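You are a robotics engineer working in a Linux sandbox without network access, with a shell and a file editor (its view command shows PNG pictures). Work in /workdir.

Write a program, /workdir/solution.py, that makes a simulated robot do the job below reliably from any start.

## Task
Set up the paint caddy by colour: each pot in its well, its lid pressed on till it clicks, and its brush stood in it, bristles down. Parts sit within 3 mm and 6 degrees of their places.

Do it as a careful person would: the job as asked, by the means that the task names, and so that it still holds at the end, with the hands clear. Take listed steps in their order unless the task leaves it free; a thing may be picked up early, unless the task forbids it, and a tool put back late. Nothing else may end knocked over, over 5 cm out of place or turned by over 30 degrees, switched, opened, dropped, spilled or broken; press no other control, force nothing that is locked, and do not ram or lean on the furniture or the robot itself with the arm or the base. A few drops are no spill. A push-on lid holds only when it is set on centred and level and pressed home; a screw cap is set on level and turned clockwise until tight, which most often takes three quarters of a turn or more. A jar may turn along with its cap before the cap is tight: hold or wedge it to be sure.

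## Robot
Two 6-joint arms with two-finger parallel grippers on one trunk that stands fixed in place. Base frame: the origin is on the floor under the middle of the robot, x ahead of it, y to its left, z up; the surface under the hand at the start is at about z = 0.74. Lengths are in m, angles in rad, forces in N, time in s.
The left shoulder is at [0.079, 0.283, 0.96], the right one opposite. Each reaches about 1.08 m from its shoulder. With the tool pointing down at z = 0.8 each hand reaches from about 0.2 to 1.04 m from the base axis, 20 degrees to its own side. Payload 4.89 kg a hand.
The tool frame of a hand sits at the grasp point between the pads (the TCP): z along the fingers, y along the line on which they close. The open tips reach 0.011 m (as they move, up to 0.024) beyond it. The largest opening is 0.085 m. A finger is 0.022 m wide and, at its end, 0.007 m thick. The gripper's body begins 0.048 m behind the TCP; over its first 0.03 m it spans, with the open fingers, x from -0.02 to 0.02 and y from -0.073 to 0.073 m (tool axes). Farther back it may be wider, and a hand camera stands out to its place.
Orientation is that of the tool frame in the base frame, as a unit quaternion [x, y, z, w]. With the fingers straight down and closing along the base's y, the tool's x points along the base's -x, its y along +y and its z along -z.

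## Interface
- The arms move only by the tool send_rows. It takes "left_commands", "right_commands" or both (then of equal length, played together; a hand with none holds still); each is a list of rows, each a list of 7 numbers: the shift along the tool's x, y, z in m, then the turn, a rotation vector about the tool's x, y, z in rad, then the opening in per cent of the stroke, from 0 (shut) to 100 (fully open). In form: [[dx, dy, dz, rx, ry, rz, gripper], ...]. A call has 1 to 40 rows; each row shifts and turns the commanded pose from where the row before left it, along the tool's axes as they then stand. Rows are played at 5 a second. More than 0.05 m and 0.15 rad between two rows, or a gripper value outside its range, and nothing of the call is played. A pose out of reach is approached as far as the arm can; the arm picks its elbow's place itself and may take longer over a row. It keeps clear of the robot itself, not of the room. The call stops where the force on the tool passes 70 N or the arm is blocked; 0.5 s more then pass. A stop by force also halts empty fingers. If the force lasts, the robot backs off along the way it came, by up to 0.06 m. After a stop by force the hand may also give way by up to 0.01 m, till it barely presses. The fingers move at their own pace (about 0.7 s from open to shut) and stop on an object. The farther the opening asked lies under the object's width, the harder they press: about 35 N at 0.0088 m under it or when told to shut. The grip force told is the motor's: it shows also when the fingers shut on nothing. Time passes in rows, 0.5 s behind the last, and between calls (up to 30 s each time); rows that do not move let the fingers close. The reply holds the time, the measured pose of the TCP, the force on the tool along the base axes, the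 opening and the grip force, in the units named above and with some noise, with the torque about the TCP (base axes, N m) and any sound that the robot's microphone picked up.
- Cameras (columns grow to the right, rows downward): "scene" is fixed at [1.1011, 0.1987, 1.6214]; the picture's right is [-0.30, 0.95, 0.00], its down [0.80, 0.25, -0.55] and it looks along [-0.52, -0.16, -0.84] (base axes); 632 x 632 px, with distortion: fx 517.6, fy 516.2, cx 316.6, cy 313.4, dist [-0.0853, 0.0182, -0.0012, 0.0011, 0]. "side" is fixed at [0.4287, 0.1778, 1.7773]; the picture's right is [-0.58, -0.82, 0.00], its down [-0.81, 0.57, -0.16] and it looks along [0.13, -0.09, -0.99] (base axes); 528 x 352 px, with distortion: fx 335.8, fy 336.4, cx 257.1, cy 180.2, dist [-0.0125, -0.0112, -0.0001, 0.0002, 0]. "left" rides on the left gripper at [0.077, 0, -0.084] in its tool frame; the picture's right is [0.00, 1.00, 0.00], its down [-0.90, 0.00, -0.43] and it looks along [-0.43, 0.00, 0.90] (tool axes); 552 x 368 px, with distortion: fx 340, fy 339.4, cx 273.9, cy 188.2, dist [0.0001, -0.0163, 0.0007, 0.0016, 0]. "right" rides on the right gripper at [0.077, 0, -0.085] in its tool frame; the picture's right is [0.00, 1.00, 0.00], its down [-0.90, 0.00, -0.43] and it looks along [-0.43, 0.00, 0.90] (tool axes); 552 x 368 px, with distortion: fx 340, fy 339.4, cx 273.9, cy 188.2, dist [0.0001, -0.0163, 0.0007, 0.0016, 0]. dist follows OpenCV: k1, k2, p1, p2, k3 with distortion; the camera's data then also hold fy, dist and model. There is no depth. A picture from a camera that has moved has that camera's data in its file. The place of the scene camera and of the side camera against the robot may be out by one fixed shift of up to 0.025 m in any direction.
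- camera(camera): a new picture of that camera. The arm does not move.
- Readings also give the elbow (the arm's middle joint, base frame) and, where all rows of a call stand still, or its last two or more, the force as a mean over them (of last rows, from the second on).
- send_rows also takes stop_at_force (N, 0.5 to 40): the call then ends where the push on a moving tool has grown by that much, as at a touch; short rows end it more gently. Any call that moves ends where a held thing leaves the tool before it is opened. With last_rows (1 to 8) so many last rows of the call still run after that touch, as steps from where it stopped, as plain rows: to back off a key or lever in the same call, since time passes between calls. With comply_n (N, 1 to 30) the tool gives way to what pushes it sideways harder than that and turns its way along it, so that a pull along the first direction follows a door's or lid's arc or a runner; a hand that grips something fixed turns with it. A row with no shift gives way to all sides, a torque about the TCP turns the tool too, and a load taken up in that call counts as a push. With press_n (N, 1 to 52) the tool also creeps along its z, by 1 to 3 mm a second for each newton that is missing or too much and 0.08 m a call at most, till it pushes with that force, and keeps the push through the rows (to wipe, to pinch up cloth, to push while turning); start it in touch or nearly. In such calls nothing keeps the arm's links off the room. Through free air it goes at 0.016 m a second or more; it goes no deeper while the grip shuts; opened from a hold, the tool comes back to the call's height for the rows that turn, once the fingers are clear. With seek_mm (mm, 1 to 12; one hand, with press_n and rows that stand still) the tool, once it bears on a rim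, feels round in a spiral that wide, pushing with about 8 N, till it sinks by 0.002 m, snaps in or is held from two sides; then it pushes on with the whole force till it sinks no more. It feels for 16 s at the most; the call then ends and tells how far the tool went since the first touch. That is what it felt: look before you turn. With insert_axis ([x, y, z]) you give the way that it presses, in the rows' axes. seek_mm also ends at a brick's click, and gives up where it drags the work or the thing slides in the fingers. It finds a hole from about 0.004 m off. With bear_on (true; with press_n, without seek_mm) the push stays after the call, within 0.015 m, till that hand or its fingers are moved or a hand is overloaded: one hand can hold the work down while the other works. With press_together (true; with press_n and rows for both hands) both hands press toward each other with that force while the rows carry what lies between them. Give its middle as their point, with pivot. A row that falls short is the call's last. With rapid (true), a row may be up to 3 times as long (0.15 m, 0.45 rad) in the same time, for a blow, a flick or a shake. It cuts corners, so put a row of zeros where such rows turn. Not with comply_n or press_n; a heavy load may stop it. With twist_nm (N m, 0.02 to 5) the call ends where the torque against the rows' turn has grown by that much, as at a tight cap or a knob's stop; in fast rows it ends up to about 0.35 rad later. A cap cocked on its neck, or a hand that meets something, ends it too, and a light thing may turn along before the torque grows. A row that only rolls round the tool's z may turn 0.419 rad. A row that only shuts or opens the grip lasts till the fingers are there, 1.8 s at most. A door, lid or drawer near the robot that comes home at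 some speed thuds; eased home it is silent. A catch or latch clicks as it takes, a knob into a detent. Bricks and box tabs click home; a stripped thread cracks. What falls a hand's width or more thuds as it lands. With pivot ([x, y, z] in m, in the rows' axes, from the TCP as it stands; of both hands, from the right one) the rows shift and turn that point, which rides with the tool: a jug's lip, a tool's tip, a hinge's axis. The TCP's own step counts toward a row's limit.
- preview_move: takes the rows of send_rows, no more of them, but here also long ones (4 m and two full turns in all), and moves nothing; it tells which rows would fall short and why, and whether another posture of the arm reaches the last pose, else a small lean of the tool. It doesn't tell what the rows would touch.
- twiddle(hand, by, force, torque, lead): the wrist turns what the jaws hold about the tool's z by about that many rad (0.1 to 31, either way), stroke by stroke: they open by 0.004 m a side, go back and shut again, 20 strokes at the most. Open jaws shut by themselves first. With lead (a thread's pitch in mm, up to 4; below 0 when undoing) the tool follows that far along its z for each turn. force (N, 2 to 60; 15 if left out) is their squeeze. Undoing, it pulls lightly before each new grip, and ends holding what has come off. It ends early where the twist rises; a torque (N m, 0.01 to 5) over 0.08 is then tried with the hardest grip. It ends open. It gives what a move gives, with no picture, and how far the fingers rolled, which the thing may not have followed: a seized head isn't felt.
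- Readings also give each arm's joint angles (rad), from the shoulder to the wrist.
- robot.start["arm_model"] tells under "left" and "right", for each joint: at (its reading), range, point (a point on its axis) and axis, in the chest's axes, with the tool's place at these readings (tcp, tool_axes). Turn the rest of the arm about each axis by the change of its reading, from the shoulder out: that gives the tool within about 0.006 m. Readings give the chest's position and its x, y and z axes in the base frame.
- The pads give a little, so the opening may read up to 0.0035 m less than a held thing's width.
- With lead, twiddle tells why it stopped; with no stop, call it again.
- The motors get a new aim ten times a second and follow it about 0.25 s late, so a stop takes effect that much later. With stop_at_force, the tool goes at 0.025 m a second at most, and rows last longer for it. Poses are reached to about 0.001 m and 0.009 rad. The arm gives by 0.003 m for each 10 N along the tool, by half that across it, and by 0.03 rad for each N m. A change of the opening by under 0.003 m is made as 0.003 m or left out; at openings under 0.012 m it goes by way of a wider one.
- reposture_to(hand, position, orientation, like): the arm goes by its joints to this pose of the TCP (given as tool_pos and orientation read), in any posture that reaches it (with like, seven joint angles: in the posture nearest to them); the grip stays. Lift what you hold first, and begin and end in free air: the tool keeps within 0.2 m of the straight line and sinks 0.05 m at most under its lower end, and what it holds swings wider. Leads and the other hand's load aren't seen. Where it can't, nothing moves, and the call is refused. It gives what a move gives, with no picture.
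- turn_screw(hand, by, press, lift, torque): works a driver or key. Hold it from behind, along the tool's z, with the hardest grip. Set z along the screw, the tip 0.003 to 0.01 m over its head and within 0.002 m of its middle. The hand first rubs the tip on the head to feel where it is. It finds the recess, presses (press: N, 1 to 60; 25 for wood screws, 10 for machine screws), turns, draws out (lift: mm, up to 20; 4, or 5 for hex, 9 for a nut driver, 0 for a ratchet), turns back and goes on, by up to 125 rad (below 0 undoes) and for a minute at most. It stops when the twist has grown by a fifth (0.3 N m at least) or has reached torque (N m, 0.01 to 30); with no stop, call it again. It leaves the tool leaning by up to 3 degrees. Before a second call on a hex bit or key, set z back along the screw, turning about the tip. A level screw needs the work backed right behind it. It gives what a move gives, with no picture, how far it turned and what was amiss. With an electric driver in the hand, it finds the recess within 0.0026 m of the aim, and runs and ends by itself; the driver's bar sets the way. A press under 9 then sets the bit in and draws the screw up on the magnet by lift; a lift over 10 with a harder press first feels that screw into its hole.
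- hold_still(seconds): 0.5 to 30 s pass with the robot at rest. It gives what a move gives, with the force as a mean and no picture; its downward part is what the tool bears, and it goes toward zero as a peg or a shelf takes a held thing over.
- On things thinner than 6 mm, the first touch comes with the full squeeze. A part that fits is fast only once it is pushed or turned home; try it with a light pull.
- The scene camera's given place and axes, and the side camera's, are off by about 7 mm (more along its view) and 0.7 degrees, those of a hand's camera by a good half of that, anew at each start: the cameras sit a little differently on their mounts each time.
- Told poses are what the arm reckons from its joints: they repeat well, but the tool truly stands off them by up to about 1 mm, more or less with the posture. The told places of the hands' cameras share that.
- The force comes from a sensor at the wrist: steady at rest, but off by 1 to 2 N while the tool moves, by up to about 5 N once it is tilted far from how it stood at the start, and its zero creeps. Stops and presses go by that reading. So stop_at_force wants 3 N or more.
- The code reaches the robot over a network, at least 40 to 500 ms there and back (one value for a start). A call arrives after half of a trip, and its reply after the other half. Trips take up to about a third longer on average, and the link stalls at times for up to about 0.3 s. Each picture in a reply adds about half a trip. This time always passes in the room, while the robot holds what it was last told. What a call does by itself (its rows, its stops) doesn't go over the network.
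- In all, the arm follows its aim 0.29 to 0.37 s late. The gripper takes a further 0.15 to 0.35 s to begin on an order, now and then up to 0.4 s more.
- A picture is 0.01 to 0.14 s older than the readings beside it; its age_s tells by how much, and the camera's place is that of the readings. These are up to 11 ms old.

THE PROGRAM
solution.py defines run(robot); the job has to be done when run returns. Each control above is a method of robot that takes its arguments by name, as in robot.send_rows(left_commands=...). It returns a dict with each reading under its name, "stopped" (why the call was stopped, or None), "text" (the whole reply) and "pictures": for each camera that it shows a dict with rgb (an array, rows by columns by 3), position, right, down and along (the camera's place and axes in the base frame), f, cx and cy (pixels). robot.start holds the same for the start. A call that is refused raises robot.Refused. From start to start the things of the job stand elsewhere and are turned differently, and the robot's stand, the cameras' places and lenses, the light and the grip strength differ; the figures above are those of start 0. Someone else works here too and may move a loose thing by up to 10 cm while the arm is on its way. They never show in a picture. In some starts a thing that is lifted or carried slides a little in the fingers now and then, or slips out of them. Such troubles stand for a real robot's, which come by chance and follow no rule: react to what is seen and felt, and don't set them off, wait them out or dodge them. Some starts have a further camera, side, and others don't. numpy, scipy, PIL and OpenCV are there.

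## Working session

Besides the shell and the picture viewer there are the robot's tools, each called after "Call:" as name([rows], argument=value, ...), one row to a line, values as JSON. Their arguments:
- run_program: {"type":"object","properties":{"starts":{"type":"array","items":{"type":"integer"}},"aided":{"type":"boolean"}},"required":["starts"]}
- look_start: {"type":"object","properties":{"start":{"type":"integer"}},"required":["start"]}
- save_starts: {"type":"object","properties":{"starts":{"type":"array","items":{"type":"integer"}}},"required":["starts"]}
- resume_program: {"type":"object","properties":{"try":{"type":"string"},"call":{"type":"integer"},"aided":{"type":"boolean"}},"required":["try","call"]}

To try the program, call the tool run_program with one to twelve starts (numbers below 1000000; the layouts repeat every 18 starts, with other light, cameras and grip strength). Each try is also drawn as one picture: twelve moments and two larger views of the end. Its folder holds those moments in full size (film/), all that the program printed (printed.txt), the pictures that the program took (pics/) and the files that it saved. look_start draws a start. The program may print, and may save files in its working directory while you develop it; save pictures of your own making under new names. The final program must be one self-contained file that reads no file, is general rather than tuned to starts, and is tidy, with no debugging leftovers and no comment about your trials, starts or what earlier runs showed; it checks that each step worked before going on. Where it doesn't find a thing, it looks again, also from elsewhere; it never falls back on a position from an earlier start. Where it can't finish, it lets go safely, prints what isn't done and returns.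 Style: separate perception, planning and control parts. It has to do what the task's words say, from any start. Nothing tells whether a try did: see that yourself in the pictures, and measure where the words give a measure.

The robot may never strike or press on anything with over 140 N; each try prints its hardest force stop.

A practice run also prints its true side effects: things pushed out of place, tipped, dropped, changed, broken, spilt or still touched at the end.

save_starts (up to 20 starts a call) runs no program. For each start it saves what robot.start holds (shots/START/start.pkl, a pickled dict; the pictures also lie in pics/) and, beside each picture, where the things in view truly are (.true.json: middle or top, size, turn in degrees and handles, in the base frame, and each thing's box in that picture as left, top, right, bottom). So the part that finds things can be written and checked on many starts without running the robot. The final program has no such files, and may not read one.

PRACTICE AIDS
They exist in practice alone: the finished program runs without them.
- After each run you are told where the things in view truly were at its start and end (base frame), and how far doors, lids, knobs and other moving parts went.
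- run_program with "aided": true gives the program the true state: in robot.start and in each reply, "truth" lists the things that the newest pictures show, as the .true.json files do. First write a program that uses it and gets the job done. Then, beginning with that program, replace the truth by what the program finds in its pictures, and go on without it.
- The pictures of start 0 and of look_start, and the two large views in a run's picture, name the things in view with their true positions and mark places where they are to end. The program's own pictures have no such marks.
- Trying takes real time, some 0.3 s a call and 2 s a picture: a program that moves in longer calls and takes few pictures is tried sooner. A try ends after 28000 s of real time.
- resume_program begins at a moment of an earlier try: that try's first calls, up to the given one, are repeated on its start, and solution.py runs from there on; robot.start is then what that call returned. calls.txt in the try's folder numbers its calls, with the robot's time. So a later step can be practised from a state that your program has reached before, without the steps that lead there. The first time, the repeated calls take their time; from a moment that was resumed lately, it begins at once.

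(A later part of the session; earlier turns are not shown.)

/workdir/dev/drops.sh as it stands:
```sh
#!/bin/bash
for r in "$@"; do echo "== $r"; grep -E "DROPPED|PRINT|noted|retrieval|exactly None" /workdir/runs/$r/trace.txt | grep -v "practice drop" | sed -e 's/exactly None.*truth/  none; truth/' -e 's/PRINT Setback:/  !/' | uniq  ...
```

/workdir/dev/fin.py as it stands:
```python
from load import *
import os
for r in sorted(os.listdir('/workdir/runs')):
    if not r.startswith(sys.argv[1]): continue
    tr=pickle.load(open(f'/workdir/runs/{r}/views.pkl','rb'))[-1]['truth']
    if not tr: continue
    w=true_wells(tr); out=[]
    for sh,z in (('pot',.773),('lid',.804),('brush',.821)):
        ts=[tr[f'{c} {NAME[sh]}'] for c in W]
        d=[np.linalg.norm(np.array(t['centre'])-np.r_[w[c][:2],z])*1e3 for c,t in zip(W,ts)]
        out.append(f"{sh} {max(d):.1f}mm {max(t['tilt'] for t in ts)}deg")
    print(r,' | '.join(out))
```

Call:
run_program(starts=[82,83,84,85,86,87,88,89], aided=true)

```text
start 82: the program ran to its end; ended at 1080 s after 682 calls; force stops 0; side effects: none; picture: runs/024_start82/film.png
truly, at the start (base frame, m): paint caddy middle [0.767, 0.034, 0.753], turned -92.0 degrees; red paint pot middle [0.64, 0.115, 0.767], turned 95.0 degrees; red chubby brush middle [0.957, -0.309, 0.817], turned -81.0 degrees; yellow paint pot middle [0.926, 0.334, 0.767], turned 124.0 degrees; yellow chubby brush middle [0.937, -0.179, 0.817], turned -81.0 degrees; blue paint pot middle [0.646, -0.166, 0.767], turned 176.0 degrees; blue chubby brush middle [0.951, -0.266, 0.817], turned -81.0 degrees; orange paint pot middle [0.787, 0.242, 0.767], turned -18.0 degrees; orange chubby brush middle [0.964, -0.353, 0.817], turned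 -81.0 degrees; green paint pot middle [0.73, 0.367, 0.767], turned -124.0 degrees; green chubby brush middle [0.944, -0.222, 0.817], turned -81.0 degrees; red funnel lid middle [0.825, -0.288, 0.751], turned 109.0 degrees; yellow funnel lid middle [0.728, -0.222, 0.751], turned -83.0 degrees; blue funnel lid middle [0.927, 0.178, 0.751], turned 130.0 degrees; orange funnel lid middle [0.66, -0.381, 0.751], turned 23.0 degrees; green funnel lid middle [0.637, 0.356, 0.751], turned -27.0 degrees
truly, at the end (base frame, m): paint caddy middle [0.767, 0.034, 0.753], turned -92.0 degrees; red paint pot middle [0.808, 0.12, 0.773], turned 95.0 degrees; red chubby brush middle [0.807, 0.12, 0.821], turned 11.0 degrees; yellow paint pot middle [0.805, 0.032, 0.773], turned 110.0 degrees; yellow chubby brush middle [0.804, 0.032, 0.821], turned -32.0 degrees; blue paint pot middle [0.802, -0.055, 0.773], turned 176.0 degrees; blue chubby brush middle [0.801, -0.055, 0.821], turned -134.0 degrees; orange paint pot middle [0.732, 0.079, 0.773], turned -33.0 degrees; orange chubby brush middle [0.731, 0.079, 0.821], turned 163.0 degrees; green paint pot middle [0.728, -0.007, 0.773], turned -150.0 degrees; green chubby brush middle [0.728, -0.006, 0.821], turned -66.0 degrees; red funnel lid middle [0.808, 0.12, 0.804], turned 138.0 degrees; yellow funnel lid middle [0.805, 0.032, 0.804], turned -145.0 degrees; blue funnel lid middle [0.802, -0.055, 0.804], turned 114.0 degrees; orange funnel lid middle [0.732, 0.079, 0.804], turned -59.0 degrees; green funnel lid middle [0.728, -0.007, 0.804], turned -60.0 degrees
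Setback: the blue pot or something else is in the fingers' way.
Setback: the green pot has slipped out of the fingers.
Setback: the yellow lid has slipped (practice drop).
Setback: the orange lid sits cocked on its pot.
Setback: the red brush has slipped (practice drop).
Setback: the orange brush has slipped (practice drop).
The caddy is set up.
calls 682 robot time 1079.7 cpu 62

start 83: the program ran to its end; ended at 1832 s after 1022 calls; force stops 0; side effects: none; picture: runs/024_start83/film.png
truly, at the start (base frame, m): paint caddy middle [0.715, 0.031, 0.753], turned 178.0 degrees; red paint pot middle [0.698, 0.206, 0.767], turned 67.0 degrees; red chubby brush middle [0.775, -0.26, 0.817], turned -108.0 degrees; yellow paint pot middle [0.714, 0.491, 0.767], turned 61.0 degrees; yellow chubby brush middle [0.816, -0.134, 0.817], turned -108.0 degrees; blue paint pot middle [0.507, -0.127, 0.767], turned -108.0 degrees; blue chubby brush middle [0.788, -0.218, 0.817], turned -108.0 degrees; orange paint pot middle [0.703, 0.312, 0.767], turned -128.0 degrees; orange chubby brush middle [0.761, -0.302, 0.817], turned -108.0 degrees; green paint pot middle [0.617, 0.453, 0.767], turned -134.0 degrees; green chubby brush middle [0.802, -0.176, 0.817], turned -108.0 degrees; red funnel lid middle [0.637, -0.236, 0.751], turned 95.0 degrees; yellow funnel lid middle [0.622, -0.134, 0.751], turned 120.0 degrees; blue funnel lid middle [0.807, 0.286, 0.751], turned 96.0 degrees; orange funnel lid middle [0.514, -0.281, 0.751], turned -75.0 degrees; green funnel lid middle [0.528, 0.27, 0.751], turned -20.0 degrees
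truly, at the end (base frame, m): paint caddy middle [0.715, 0.031, 0.753], turned 178.0 degrees; red paint pot middle [0.803, -0.01, 0.773], turned 52.0 degrees; red chubby brush middle [0.803, -0.011, 0.821], turned -161.0 degrees; yellow paint pot middle [0.713, -0.006, 0.773], turned 23.0 degrees; yellow chubby brush middle [0.763, -0.07, 0.767], turned -50.0 degrees; blue paint pot middle [0.626, -0.003, 0.773], turned -94.0 degrees; blue chubby brush middle [0.626, -0.003, 0.821], turned -87.0 degrees; orange paint pot middle [0.761, 0.068, 0.773], turned 117.0 degrees; orange chubby brush middle [0.76, 0.068, 0.821], turned -170.0 degrees; green paint pot middle [0.674, 0.07, 0.773], turned -172.0 degrees; green chubby brush middle [0.716, -0.09, 0.762], turned 120.0 degrees; red funnel lid middle [0.803, -0.01, 0.804], turned 75.0 degrees; yellow funnel lid middle [0.713, -0.006, 0.804], turned 127.0 degrees; blue funnel lid middle [0.626, -0.003, 0.804], turned 93.0 degrees; orange funnel lid middle [0.761, 0.068, 0.804], turned -76.0 degrees; green funnel lid middle [0.674, 0.07, 0.804], turned -35.0 degrees
Setback: the orange pot has slipped (practice drop).
Setback: the red lid has slipped (practice drop).
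Setback: the orange brush has slipped (practice drop).
Setback: the yellow brush has slipped (practice drop).
Setback: the yellow brush can't be gripped where it was seen.
Setback: the yellow brush can't be gripped where it was seen.
Setback: the green brush has slipped (practice drop).
Setback: the green brush can't be gripped where it was seen.
Setback: the green brush can't be gripped where it was seen.
Setback: the blue brush has slipped (practice drop).
Setback: the yellow brush can't be gripped where it was seen.
Setback: the yellow brush can't be gripped where it was seen.
Setback: the green brush can't be gripped where it was seen.
Setback: the green brush can't be gripped where it was seen.
Setback: the yellow brush can't be gripped where it was seen.
Setback: the yellow brush can't be gripped where it was seen.
Setback: the green brush can't be gripped where it was seen.
Setback: the green brush can't be gripped where it was seen.
Setback: the yellow brush can't be gripped where it was seen.
Setback: the yellow brush can't be gripped where it was seen.
Setback: the green brush can't be gripped where it was seen.
Setback: the green brush can't be gripped where it was seen.
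Not done: yellow brush, green brush.
calls 1022 robot time 1831.5 cpu 186

start 84: the program ran to its end; ended at 1221 s after 661 calls; force stops 0; side effects: none; picture: runs/024_start84/film.png
truly, at the start (base frame, m): paint caddy middle [0.73, 0.04, 0.753], turned 6.0 degrees; red paint pot middle [0.646, 0.337, 0.767], turned -59.0 degrees; red chubby brush middle [0.94, -0.286, 0.817], turned -71.0 degrees; yellow paint pot middle [0.89, 0.408, 0.767], turned -147.0 degrees; yellow chubby brush middle [0.897, -0.161, 0.817], turned -71.0 degrees; blue paint pot middle [0.65, -0.157, 0.767], turned -18.0 degrees; blue chubby brush middle [0.925, -0.245, 0.817], turned -71.0 degrees; orange paint pot middle [0.744, 0.213, 0.767], turned 123.0 degrees; orange chubby brush middle [0.954, -0.328, 0.817], turned -71.0 degrees; green paint pot middle [0.831, 0.327, 0.767], turned 167.0 degrees; green chubby brush middle [0.911, -0.203, 0.817], turned -71.0 degrees; red funnel lid middle [0.801, -0.293, 0.751], turned 22.0 degrees; yellow funnel lid middle [0.807, -0.138, 0.751], turned -149.0 degrees; blue funnel lid middle [0.936, 0.234, 0.751], turned -85.0 degrees; orange funnel lid middle [0.644, -0.305, 0.751], turned -45.0 degrees; green funnel lid middle [0.708, 0.458, 0.751], turned -159.0 degrees
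truly, at the end (base frame, m): paint caddy middle [0.73, 0.04, 0.753], turned 6.0 degrees; red paint pot middle [0.639, 0.068, 0.773], turned -88.0 degrees; red chubby brush middle [0.638, 0.067, 0.821], turned -42.0 degrees; yellow paint pot middle [0.726, 0.078, 0.773], turned -168.0 degrees; yellow chubby brush middle [0.726, 0.078, 0.821], turned -57.0 degrees; blue paint pot middle [0.815, 0.085, 0.773], turned 5.0 degrees; blue chubby brush middle [0.815, 0.085, 0.821], turned 4.0 degrees; orange paint pot middle [0.691, -0.001, 0.773], turned 108.0 degrees; orange chubby brush middle [0.691, -0.001, 0.821], turned -3.0 degrees; green paint pot middle [0.778, 0.008, 0.773], turned 147.0 degrees; green chubby brush middle [0.778, 0.008, 0.821], turned 142.0 degrees; red funnel lid middle [0.639, 0.068, 0.804], turned 22.0 degrees; yellow funnel lid middle [0.726, 0.078, 0.804], turned -164.0 degrees; blue funnel lid middle [0.815, 0.085, 0.804], turned -92.0 degrees; orange funnel lid middle [0.691, -0.001, 0.804], turned -23.0 degrees; green funnel lid middle [0.778, 0.008, 0.804], turned -172.0 degrees
Setback: the yellow pot or something else is in the fingers' way.
Setback: the red lid has slipped (practice drop).
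Setback: the green brush has slipped (practice drop).
Setback: the green brush does not stand right in its place.
The caddy is set up.
calls 661 robot time 1221.1 cpu 69

start 85: the program ran to its end; ended at 1052 s after 662 calls; force stops 0; side effects: none; picture: runs/024_start85/film.png
truly, at the start (base frame, m): paint caddy middle [0.7, -0.078, 0.753], turned -90.0 degrees; red paint pot middle [0.565, 0.023, 0.767], turned 132.0 degrees; red chubby brush middle [0.892, -0.399, 0.817], turned -82.0 degrees; yellow paint pot middle [0.911, 0.356, 0.767], turned 58.0 degrees; yellow chubby brush middle [0.873, -0.268, 0.817], turned -82.0 degrees; blue paint pot middle [0.57, -0.234, 0.767], turned 8.0 degrees; blue chubby brush middle [0.886, -0.355, 0.817], turned -82.0 degrees; orange paint pot middle [0.624, 0.137, 0.767], turned -75.0 degrees; orange chubby brush middle [0.898, -0.442, 0.817], turned -82.0 degrees; green paint pot middle [0.793, 0.37, 0.767], turned -20.0 degrees; green chubby brush middle [0.879, -0.312, 0.817], turned -82.0 degrees; red funnel lid middle [0.754, -0.424, 0.751], turned -175.0 degrees; yellow funnel lid middle [0.73, -0.305, 0.751], turned -72.0 degrees; blue funnel lid middle [0.816, 0.141, 0.751], turned 152.0 degrees; orange funnel lid middle [0.618, -0.361, 0.751], turned -22.0 degrees; green funnel lid middle [0.607, 0.33, 0.751], turned -172.0 degrees
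truly, at the end (base frame, m): paint caddy middle [0.701, -0.078, 0.753], turned -90.0 degrees; red paint pot middle [0.737, 0.011, 0.773], turned 125.0 degrees; red chubby brush middle [0.736, 0.011, 0.821], turned -148.0 degrees; yellow paint pot middle [0.738, -0.079, 0.773], turned 21.0 degrees; yellow chubby brush middle [0.738, -0.08, 0.821], turned 16.0 degrees; blue paint pot middle [0.739, -0.166, 0.773], turned 14.0 degrees; blue chubby brush middle [0.739, -0.166, 0.821], turned 1.0 degrees; orange paint pot middle [0.663, -0.034, 0.773], turned -90.0 degrees; orange chubby brush middle [0.662, -0.034, 0.821], turned -52.0 degrees; green paint pot middle [0.663, -0.122, 0.773], turned -58.0 degrees; green chubby brush middle [0.665, -0.122, 0.821], turned 123.0 degrees; red funnel lid middle [0.737, 0.011, 0.804], turned -139.0 degrees; yellow funnel lid middle [0.738, -0.079, 0.804], turned -50.0 degrees; blue funnel lid middle [0.739, -0.166, 0.804], turned 122.0 degrees; orange funnel lid middle [0.663, -0.034, 0.804], turned 8.0 degrees; green funnel lid middle [0.663, -0.122, 0.804], turned 150.0 degrees
Setback: the blue pot has slipped (practice drop).
Setback: the orange pot is no longer between the fingers.
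Setback: the red brush has slipped (practice drop).
Setback: the green brush has slipped (practice drop).
The caddy is set up.
calls 662 robot time 1051.6 cpu 62

start 86: the program ran to its end; ended at 1878 s after 922 calls; force stops 0; side effects: none; picture: runs/024_start86/film.png
truly, at the start (base frame, m): paint caddy middle [0.846, 0.099, 0.753], turned -18.0 degrees; red paint pot middle [0.672, 0.284, 0.767], turned -177.0 degrees; red chubby brush middle [0.95, -0.278, 0.817], turned -76.0 degrees; yellow paint pot middle [0.901, 0.474, 0.767], turned -171.0 degrees; yellow chubby brush middle [0.919, -0.15, 0.817], turned -76.0 degrees; blue paint pot middle [0.704, -0.141, 0.767], turned -84.0 degrees; blue chubby brush middle [0.94, -0.235, 0.817], turned -76.0 degrees; orange paint pot middle [0.853, 0.268, 0.767], turned -93.0 degrees; orange chubby brush middle [0.96, -0.321, 0.817], turned -76.0 degrees; green paint pot middle [0.753, 0.361, 0.767], turned 173.0 degrees; green chubby brush middle [0.929, -0.193, 0.817], turned -76.0 degrees; red funnel lid middle [0.804, -0.244, 0.751], turned -122.0 degrees; yellow funnel lid middle [0.787, -0.097, 0.751], turned -97.0 degrees; blue funnel lid middle [0.988, 0.286, 0.751], turned -68.0 degrees; orange funnel lid middle [0.667, -0.24, 0.751], turned 101.0 degrees; green funnel lid middle [0.672, 0.444, 0.751], turned 48.0 degrees
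truly, at the end (base frame, m): paint caddy middle [0.846, 0.099, 0.753], turned -18.0 degrees; red paint pot middle [0.774, 0.16, 0.773], turned 175.0 degrees; red chubby brush middle [0.774, 0.16, 0.821], turned -39.0 degrees; yellow paint pot middle [0.857, 0.134, 0.773], turned 115.0 degrees; yellow chubby brush middle [0.856, 0.134, 0.821], turned -64.0 degrees; blue paint pot middle [0.942, 0.106, 0.773], turned -73.0 degrees; blue chubby brush middle [0.942, 0.105, 0.821], turned 21.0 degrees; orange paint pot middle [0.793, 0.076, 0.773], turned -116.0 degrees; orange chubby brush middle [0.792, 0.077, 0.821], turned -121.0 degrees; green paint pot middle [0.875, 0.049, 0.773], turned 133.0 degrees; green chubby brush middle [0.876, 0.049, 0.821], turned -4.0 degrees; red funnel lid middle [0.774, 0.16, 0.804], turned 177.0 degrees; yellow funnel lid middle [0.857, 0.134, 0.804], turned 177.0 degrees; blue funnel lid middle [0.942, 0.106, 0.804], turned -95.0 degrees; orange funnel lid middle [0.793, 0.076, 0.804], turned 124.0 degrees; green funnel lid middle [0.875, 0.049, 0.804], turned 18.0 degrees
Setback: the yellow pot is no longer between the fingers.
Setback: the yellow pot has slipped (practice drop).
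Setback: the green pot has slipped (practice drop).
Setback: the yellow lid has slipped (practice drop).
Setback: the red lid has slipped (practice drop).
Setback: the green brush has slipped (practice drop).
Setback: the blue brush does not stand right in its place.
The caddy is set up.
calls 922 robot time 1878.1 cpu 103

start 87: the program ran to its end; ended at 1258 s after 656 calls; force stops 0; side effects: none; picture: runs/024_start87/film.png
truly, at the start (base frame, m): paint caddy middle [0.715, -0.1, 0.753], turned 158.0 degrees; red paint pot middle [0.51, 0.028, 0.767], turned 176.0 degrees; red chubby brush middle [0.873, -0.407, 0.817], turned -115.0 degrees; yellow paint pot middle [0.831, 0.238, 0.767], turned 87.0 degrees; yellow chubby brush middle [0.93, -0.288, 0.817], turned -115.0 degrees; blue paint pot middle [0.52, -0.333, 0.767], turned -108.0 degrees; blue chubby brush middle [0.892, -0.368, 0.817], turned -115.0 degrees; orange paint pot middle [0.592, 0.088, 0.767], turned -40.0 degrees; orange chubby brush middle [0.854, -0.447, 0.817], turned -115.0 degrees; green paint pot middle [0.707, 0.237, 0.767], turned 63.0 degrees; green chubby brush middle [0.911, -0.328, 0.817], turned -115.0 degrees; red funnel lid middle [0.722, -0.453, 0.751], turned 111.0 degrees; yellow funnel lid middle [0.678, -0.288, 0.751], turned 84.0 degrees; blue funnel lid middle [0.73, 0.125, 0.751], turned -165.0 degrees; orange funnel lid middle [0.536, -0.433, 0.751], turned 120.0 degrees; green funnel lid middle [0.508, 0.239, 0.751], turned 23.0 degrees
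truly, at the end (base frame, m): paint caddy middle [0.716, -0.1, 0.753], turned 158.0 degrees; red paint pot middle [0.784, -0.166, 0.773], turned 153.0 degrees; red chubby brush middle [0.783, -0.166, 0.821], turned 84.0 degrees; yellow paint pot middle [0.703, -0.134, 0.773], turned 65.0 degrees; yellow chubby brush middle [0.702, -0.135, 0.821], turned -161.0 degrees; blue paint pot middle [0.621, -0.102, 0.773], turned -85.0 degrees; blue chubby brush middle [0.621, -0.103, 0.821], turned -93.0 degrees; orange paint pot middle [0.771, -0.08, 0.773], turned -92.0 degrees; orange chubby brush middle [0.772, -0.081, 0.821], turned -93.0 degrees; green paint pot middle [0.69, -0.049, 0.773], turned 60.0 degrees; green chubby brush middle [0.689, -0.05, 0.821], turned -153.0 degrees; red funnel lid middle [0.784, -0.166, 0.804], turned 133.0 degrees; yellow funnel lid middle [0.703, -0.134, 0.804], turned 100.0 degrees; blue funnel lid middle [0.621, -0.102, 0.804], turned -175.0 degrees; orange funnel lid middle [0.771, -0.08, 0.804], turned 173.0 degrees; green funnel lid middle [0.69, -0.049, 0.804], turned 0.0 degrees
Setback: the green pot has slipped (practice drop).
Setback: the red brush has slipped (practice drop).
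The caddy is set up.
calls 656 robot time 1257.9 cpu 62

start 88: the program ran to its end; ended at 1065 s after 612 calls; force stops 0; side effects: none; picture: runs/024_start88/film.png
truly, at the start (base frame, m): paint caddy middle [0.624, 0.123, 0.753], turned -87.0 degrees; red paint pot middle [0.559, 0.325, 0.767], turned 151.0 degrees; red chubby brush middle [0.77, -0.255, 0.817], turned -116.0 degrees; yellow paint pot middle [0.842, 0.41, 0.767], turned 68.0 degrees; yellow chubby brush middle [0.829, -0.137, 0.817], turned -116.0 degrees; blue paint pot middle [0.524, -0.105, 0.767], turned -108.0 degrees; blue chubby brush middle [0.79, -0.215, 0.817], turned -116.0 degrees; orange paint pot middle [0.751, 0.339, 0.767], turned -99.0 degrees; orange chubby brush middle [0.75, -0.294, 0.817], turned -116.0 degrees; green paint pot middle [0.685, 0.427, 0.767], turned -94.0 degrees; green chubby brush middle [0.809, -0.176, 0.817], turned -116.0 degrees; red funnel lid middle [0.649, -0.234, 0.751], turned 166.0 degrees; yellow funnel lid middle [0.627, -0.113, 0.751], turned 58.0 degrees; blue funnel lid middle [0.77, 0.182, 0.751], turned -5.0 degrees; orange funnel lid middle [0.549, -0.291, 0.751], turned 13.0 degrees; green funnel lid middle [0.65, 0.313, 0.751], turned -74.0 degrees
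truly, at the end (base frame, m): paint caddy middle [0.624, 0.123, 0.753], turned -87.0 degrees; red paint pot middle [0.655, 0.214, 0.773], turned 136.0 degrees; red chubby brush middle [0.655, 0.214, 0.821], turned -131.0 degrees; yellow paint pot middle [0.662, 0.125, 0.773], turned 46.0 degrees; yellow chubby brush middle [0.66, 0.125, 0.821], turned -146.0 degrees; blue paint pot middle [0.667, 0.037, 0.773], turned -101.0 degrees; blue chubby brush middle [0.666, 0.036, 0.821], turned -132.0 degrees; orange paint pot middle [0.584, 0.166, 0.773], turned -121.0 degrees; orange chubby brush middle [0.583, 0.166, 0.821], turned -79.0 degrees; green paint pot middle [0.588, 0.076, 0.773], turned -122.0 degrees; green chubby brush middle [0.587, 0.076, 0.821], turned -128.0 degrees; red funnel lid middle [0.656, 0.214, 0.805], turned -164.0 degrees; yellow funnel lid middle [0.662, 0.125, 0.804], turned 65.0 degrees; blue funnel lid middle [0.667, 0.037, 0.804], turned -8.0 degrees; orange funnel lid middle [0.584, 0.166, 0.804], turned 49.0 degrees; green funnel lid middle [0.588, 0.076, 0.804], turned 25.0 degrees
Setback: the blue pot is not where it was.
Setback: the blue lid has slipped (practice drop).
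Setback: the green lid has slipped out of the fingers.
Setback: the green brush has slipped (practice drop).
The caddy is set up.
calls 612 robot time 1064.5 cpu 56

start 89: the program ran to its end; ended at 899 s after 579 calls; force stops 0; side effects: none; picture: runs/024_start89/film.png
truly, at the start (base frame, m): paint caddy middle [0.672, -0.074, 0.753], turned -4.0 degrees; red paint pot middle [0.62, 0.1, 0.767], turned 122.0 degrees; red chubby brush middle [0.862, -0.379, 0.817], turned -104.0 degrees; yellow paint pot middle [0.89, 0.242, 0.767], turned -164.0 degrees; yellow chubby brush middle [0.895, -0.251, 0.817], turned -104.0 degrees; blue paint pot middle [0.6, -0.274, 0.767], turned -86.0 degrees; blue chubby brush middle [0.873, -0.337, 0.817], turned -104.0 degrees; orange paint pot middle [0.718, 0.094, 0.767], turned -72.0 degrees; orange chubby brush middle [0.851, -0.422, 0.817], turned -104.0 degrees; green paint pot middle [0.672, 0.252, 0.767], turned -176.0 degrees; green chubby brush middle [0.884, -0.294, 0.817], turned -104.0 degrees; red funnel lid middle [0.72, -0.379, 0.751], turned -111.0 degrees; yellow funnel lid middle [0.721, -0.25, 0.751], turned -2.0 degrees; blue funnel lid middle [0.831, 0.095, 0.751], turned -32.0 degrees; orange funnel lid middle [0.598, -0.395, 0.751], turned -57.0 degrees; green funnel lid middle [0.591, 0.253, 0.751], turned -83.0 degrees
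truly, at the end (base frame, m): paint caddy middle [0.673, -0.074, 0.753], turned -4.0 degrees; red paint pot middle [0.587, -0.031, 0.773], turned 107.0 degrees; red chubby brush middle [0.587, -0.032, 0.821], turned 100.0 degrees; yellow paint pot middle [0.675, -0.036, 0.773], turned 163.0 degrees; yellow chubby brush middle [0.675, -0.036, 0.821], turned -82.0 degrees; blue paint pot middle [0.764, -0.043, 0.773], turned -70.0 degrees; blue chubby brush middle [0.763, -0.042, 0.821], turned -164.0 degrees; orange paint pot middle [0.625, -0.109, 0.773], turned -71.0 degrees; orange chubby brush middle [0.625, -0.109, 0.821], turned 150.0 degrees; green paint pot middle [0.713, -0.115, 0.773], turned 169.0 degrees; green chubby brush middle [0.713, -0.114, 0.821], turned -164.0 degrees; red funnel lid middle [0.587, -0.031, 0.804], turned -103.0 degrees; yellow funnel lid middle [0.675, -0.036, 0.804], turned -2.0 degrees; blue funnel lid middle [0.764, -0.043, 0.804], turned -40.0 degrees; orange funnel lid middle [0.625, -0.109, 0.804], turned -22.0 degrees; green funnel lid middle [0.713, -0.115, 0.804], turned -90.0 degrees
Setback: the orange brush has slipped (practice drop).
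Setback: the red brush has slipped (practice drop).
The caddy is set up.
calls 579 robot time 899.3 cpu 50
```

```bash
cd /workdir; ls; ls runs | tail -20; wc -l src/*.py; cat build.sh; cd dev; ./drops.sh 024_start83; python fin.py 024
```

```text
build.sh
dev
out
pics
runs
shots
solution.py
src
src_v1
src_v3a
src_v3b
src_v3c
start0
022_start70
022_start71
022_start72
022_start73
023_start74
023_start75
023_start76
023_start77
023_start78
023_start79
023_start80
023_start81
024_start82
024_start83
024_start84
024_start85
024_start86
024_start87
024_start88
024_start89
  255 src/a_model.py
  971 src/b_see.py
  387 src/c_plan.py
  527 src/d_control.py
 2140 total
#!/bin/bash
# usage: build.sh [dev [cut seed dropdict]]
cd /workdir
cat src/a_model.py src/b_see.py src/c_plan.py src/d_control.py > solution.py
if [ "$1" = dev ]; then sed "s/^_CUT=10; _SEED=1; _DROP={}/_CUT=${2:-10}; _SEED=${3:-1}; _DROP=dict(${4})/" dev/hooks.py >> solution.py; fi
python -c "import ast;ast.parse(open('solution.py').read())" && wc -l solution.py
== 024_start83
   DROPPED orange pot near [0.756 0.185 0.8  ]
   noted orange pot [0.747 0.14  0.764] [ 0.97 -0.23  0.02] astray err [1.9, -0.5, -1.1] true_tilt 90
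   retrieval left lean 23 slant 90 then ([0.67, 0.32, 0.765], 90)
   noted orange pot [0.67  0.319 0.764] [ 0.53 -0.85 -0.01] astray err [0.9, -0.5, -1.3] true_tilt 90
   retrieval left lean 39 slant 52 then ([0.67, 0.32, 0.768], 0)
   noted orange pot [0.661 0.321 0.768] [0. 0. 1.] loose err [1.1, -0.3, 1.1] true_tilt 0
   DROPPED red lid near [ 0.701 -0.124  0.86 ]
   noted red lid [ 0.665 -0.075  0.764] [ 0.03  0.51 -0.86] astray err [2.0, -0.7, -0.4] true_tilt 151
   retrieval right lean 13 slant 137 then ([0.63, -0.42, 0.768], 90)
   noted red lid [ 0.674 -0.433  0.751] [-0.02 -0.   -1.  ] astray err [1.6, -2.2, -0.2] true_tilt 180
   retrieval right lean 37 slant 142 then ([0.63, -0.42, 0.768], 90)
   noted red lid [ 0.633 -0.417  0.769] [-0.97  0.25  0.01] astray err [1.2, -1.0, 0.7] true_tilt 90
   retrieval right lean 39 slant 51 then ([0.63, -0.42, 0.751], 0)
   noted red lid [ 0.634 -0.422  0.751] [ 0.02 -0.03  1.  ] loose err [1.8, -1.6, 0.3] true_tilt 0
   noted red lid [ 0.802 -0.011  0.804] [0. 0. 1.] placed err [-0.0, -1.2, 0.0] true_tilt 0
   noted orange lid [0.762 0.065 0.804] [0. 0. 1.] placed err [1.0, -2.2, 0.0] true_tilt 0
   noted yellow lid [ 0.715 -0.008  0.804] [0. 0. 1.] placed err [1.1, -1.6, 0.0] true_tilt 0
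   noted green lid [0.674 0.07  0.804] [0. 0. 1.] placed err [0.2, 0.4, 0.0] true_tilt 0
   noted blue lid [ 0.626 -0.003  0.804] [0. 0. 1.] placed err [0.0, 0.5, 0.0] true_tilt 0
   DROPPED orange brush near [ 0.716 -0.143  0.836]
   noted orange brush [ 0.72  -0.148  0.748] [-0.3   0.95  0.01] astray err [1.6, -1.1, 0.4] true_tilt 88
   retrieval right lean 0 slant 89 then ([0.59, -0.3, 0.748], 90)
   noted orange brush [ 0.59  -0.299  0.748] [ 0.73 -0.68  0.02] astray err [2.5, -1.9, 0.1] true_tilt 88
   retrieval right lean 52 slant 37 then None
   DROPPED yellow brush near [ 0.745 -0.023  0.837]
   noted yellow brush [ 0.765 -0.065  0.769] [-0.22  0.91  0.35] astray err [0.6, -0.4, 1.2] true_tilt 70
  ! the yellow brush can't be gripped where it was seen.
   noted yellow brush [ 0.765 -0.066  0.769] [-0.23  0.9   0.37] astray err [1.0, -0.5, 1.3] true_tilt 70
  ! the yellow brush can't be gripped where it was seen.
   DROPPED green brush near [0.724 0.002 0.835]
     none; truth ([0.716, -0.09, 0.762], 'tilt', 75, 'yaw', 120.0)
   noted green brush [ 0.718 -0.09   0.763] [0.44 0.86 0.26] astray err [2.0, -0.4, 1.3] true_tilt 75
  ! the green brush can't be gripped where it was seen.
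   noted green brush [ 0.718 -0.09   0.763] [0.45 0.86 0.24] astray err [2.0, -0.4, 0.9] true_tilt 75
  ! the green brush can't be gripped where it was seen.
   DROPPED blue brush near [ 0.787 -0.22   0.836]
   noted blue brush [ 0.789 -0.22   0.818] [-0.    0.01  1.  ] loose err [1.3, -1.9, 0.8] true_tilt 0
   noted yellow brush [ 0.764 -0.07   0.769] [-0.06  0.93  0.36] astray err [1.3, 0.1, 1.9] true_tilt 71
  ! the yellow brush can't be gripped where it was seen.
   noted yellow brush [ 0.764 -0.07   0.769] [-0.05  0.93  0.36] astray err [1.4, -0.0, 2.0] true_tilt 71
  ! the yellow brush can't be gripped where it was seen.
   noted green brush [ 0.717 -0.09   0.765] [0.43 0.85 0.31] astray err [1.4, -0.2, 2.5] true_tilt 75
  ! the green brush can't be gripped where it was seen.
   noted green brush [ 0.718 -0.091  0.763] [0.45 0.86 0.25] astray err [2.0, -0.5, 0.6] true_tilt 75
  ! the green brush can't be gripped where it was seen.
   noted yellow brush [ 0.764 -0.07   0.769] [-0.05  0.93  0.36] astray err [1.1, 0.0, 2.2] true_tilt 71
  ! the yellow brush can't be gripped where it was seen.
   noted yellow brush [ 0.764 -0.07   0.769] [-0.05  0.93  0.36] astray err [1.3, -0.0, 2.1] true_tilt 71
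  ! the yellow brush can't be gripped where it was seen.
   noted green brush [ 0.718 -0.09   0.765] [0.43 0.85 0.31] astray err [1.6, -0.3, 2.5] true_tilt 75
  ! the green brush can't be gripped where it was seen.
   noted green brush [ 0.718 -0.091  0.763] [0.45 0.86 0.24] astray err [1.9, -0.5, 0.8] true_tilt 75
  ! the green brush can't be gripped where it was seen.
   noted yellow brush [ 0.764 -0.07   0.769] [-0.05  0.93  0.36] astray err [1.4, 0.1, 1.9] true_tilt 71
  ! the yellow brush can't be gripped where it was seen.
   noted yellow brush [ 0.764 -0.07   0.769] [-0.05  0.93  0.36] astray err [1.4, 0.2, 1.7] true_tilt 71
  ! the yellow brush can't be gripped where it was seen.
   noted green brush [ 0.718 -0.09   0.764] [0.43 0.85 0.3 ] astray err [1.6, -0.1, 2.2] true_tilt 75
  ! the green brush can't be gripped where it was seen.
   noted green brush [ 0.718 -0.091  0.763] [0.44 0.86 0.25] astray err [2.0, -0.6, 0.5] true_tilt 75
  ! the green brush can't be gripped where it was seen.
PRINT Not done: yellow brush, green brush.
024_start82 pot 1.7mm 0deg | lid 1.7mm 0deg | brush 2.7mm 1deg
024_start83 pot 1.7mm 0deg | lid 1.7mm 0deg | brush 176.3mm 75deg
024_start84 pot 1.8mm 0deg | lid 1.8mm 0deg | brush 1.8mm 0deg
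024_start85 pot 1.6mm 0deg | lid 1.6mm 0deg | brush 2.4mm 1deg
024_start86 pot 1.6mm 0deg | lid 1.6mm 0deg | brush 2.3mm 0deg
024_start87 pot 1.5mm 0deg | lid 1.5mm 0deg | brush 1.6mm 0deg
024_start88 pot 1.9mm 0deg | lid 1.6mm 0deg | brush 1.9mm 0deg
024_start89 pot 1.5mm 0deg | lid 1.5mm 0deg | brush 1.5mm 1deg
```

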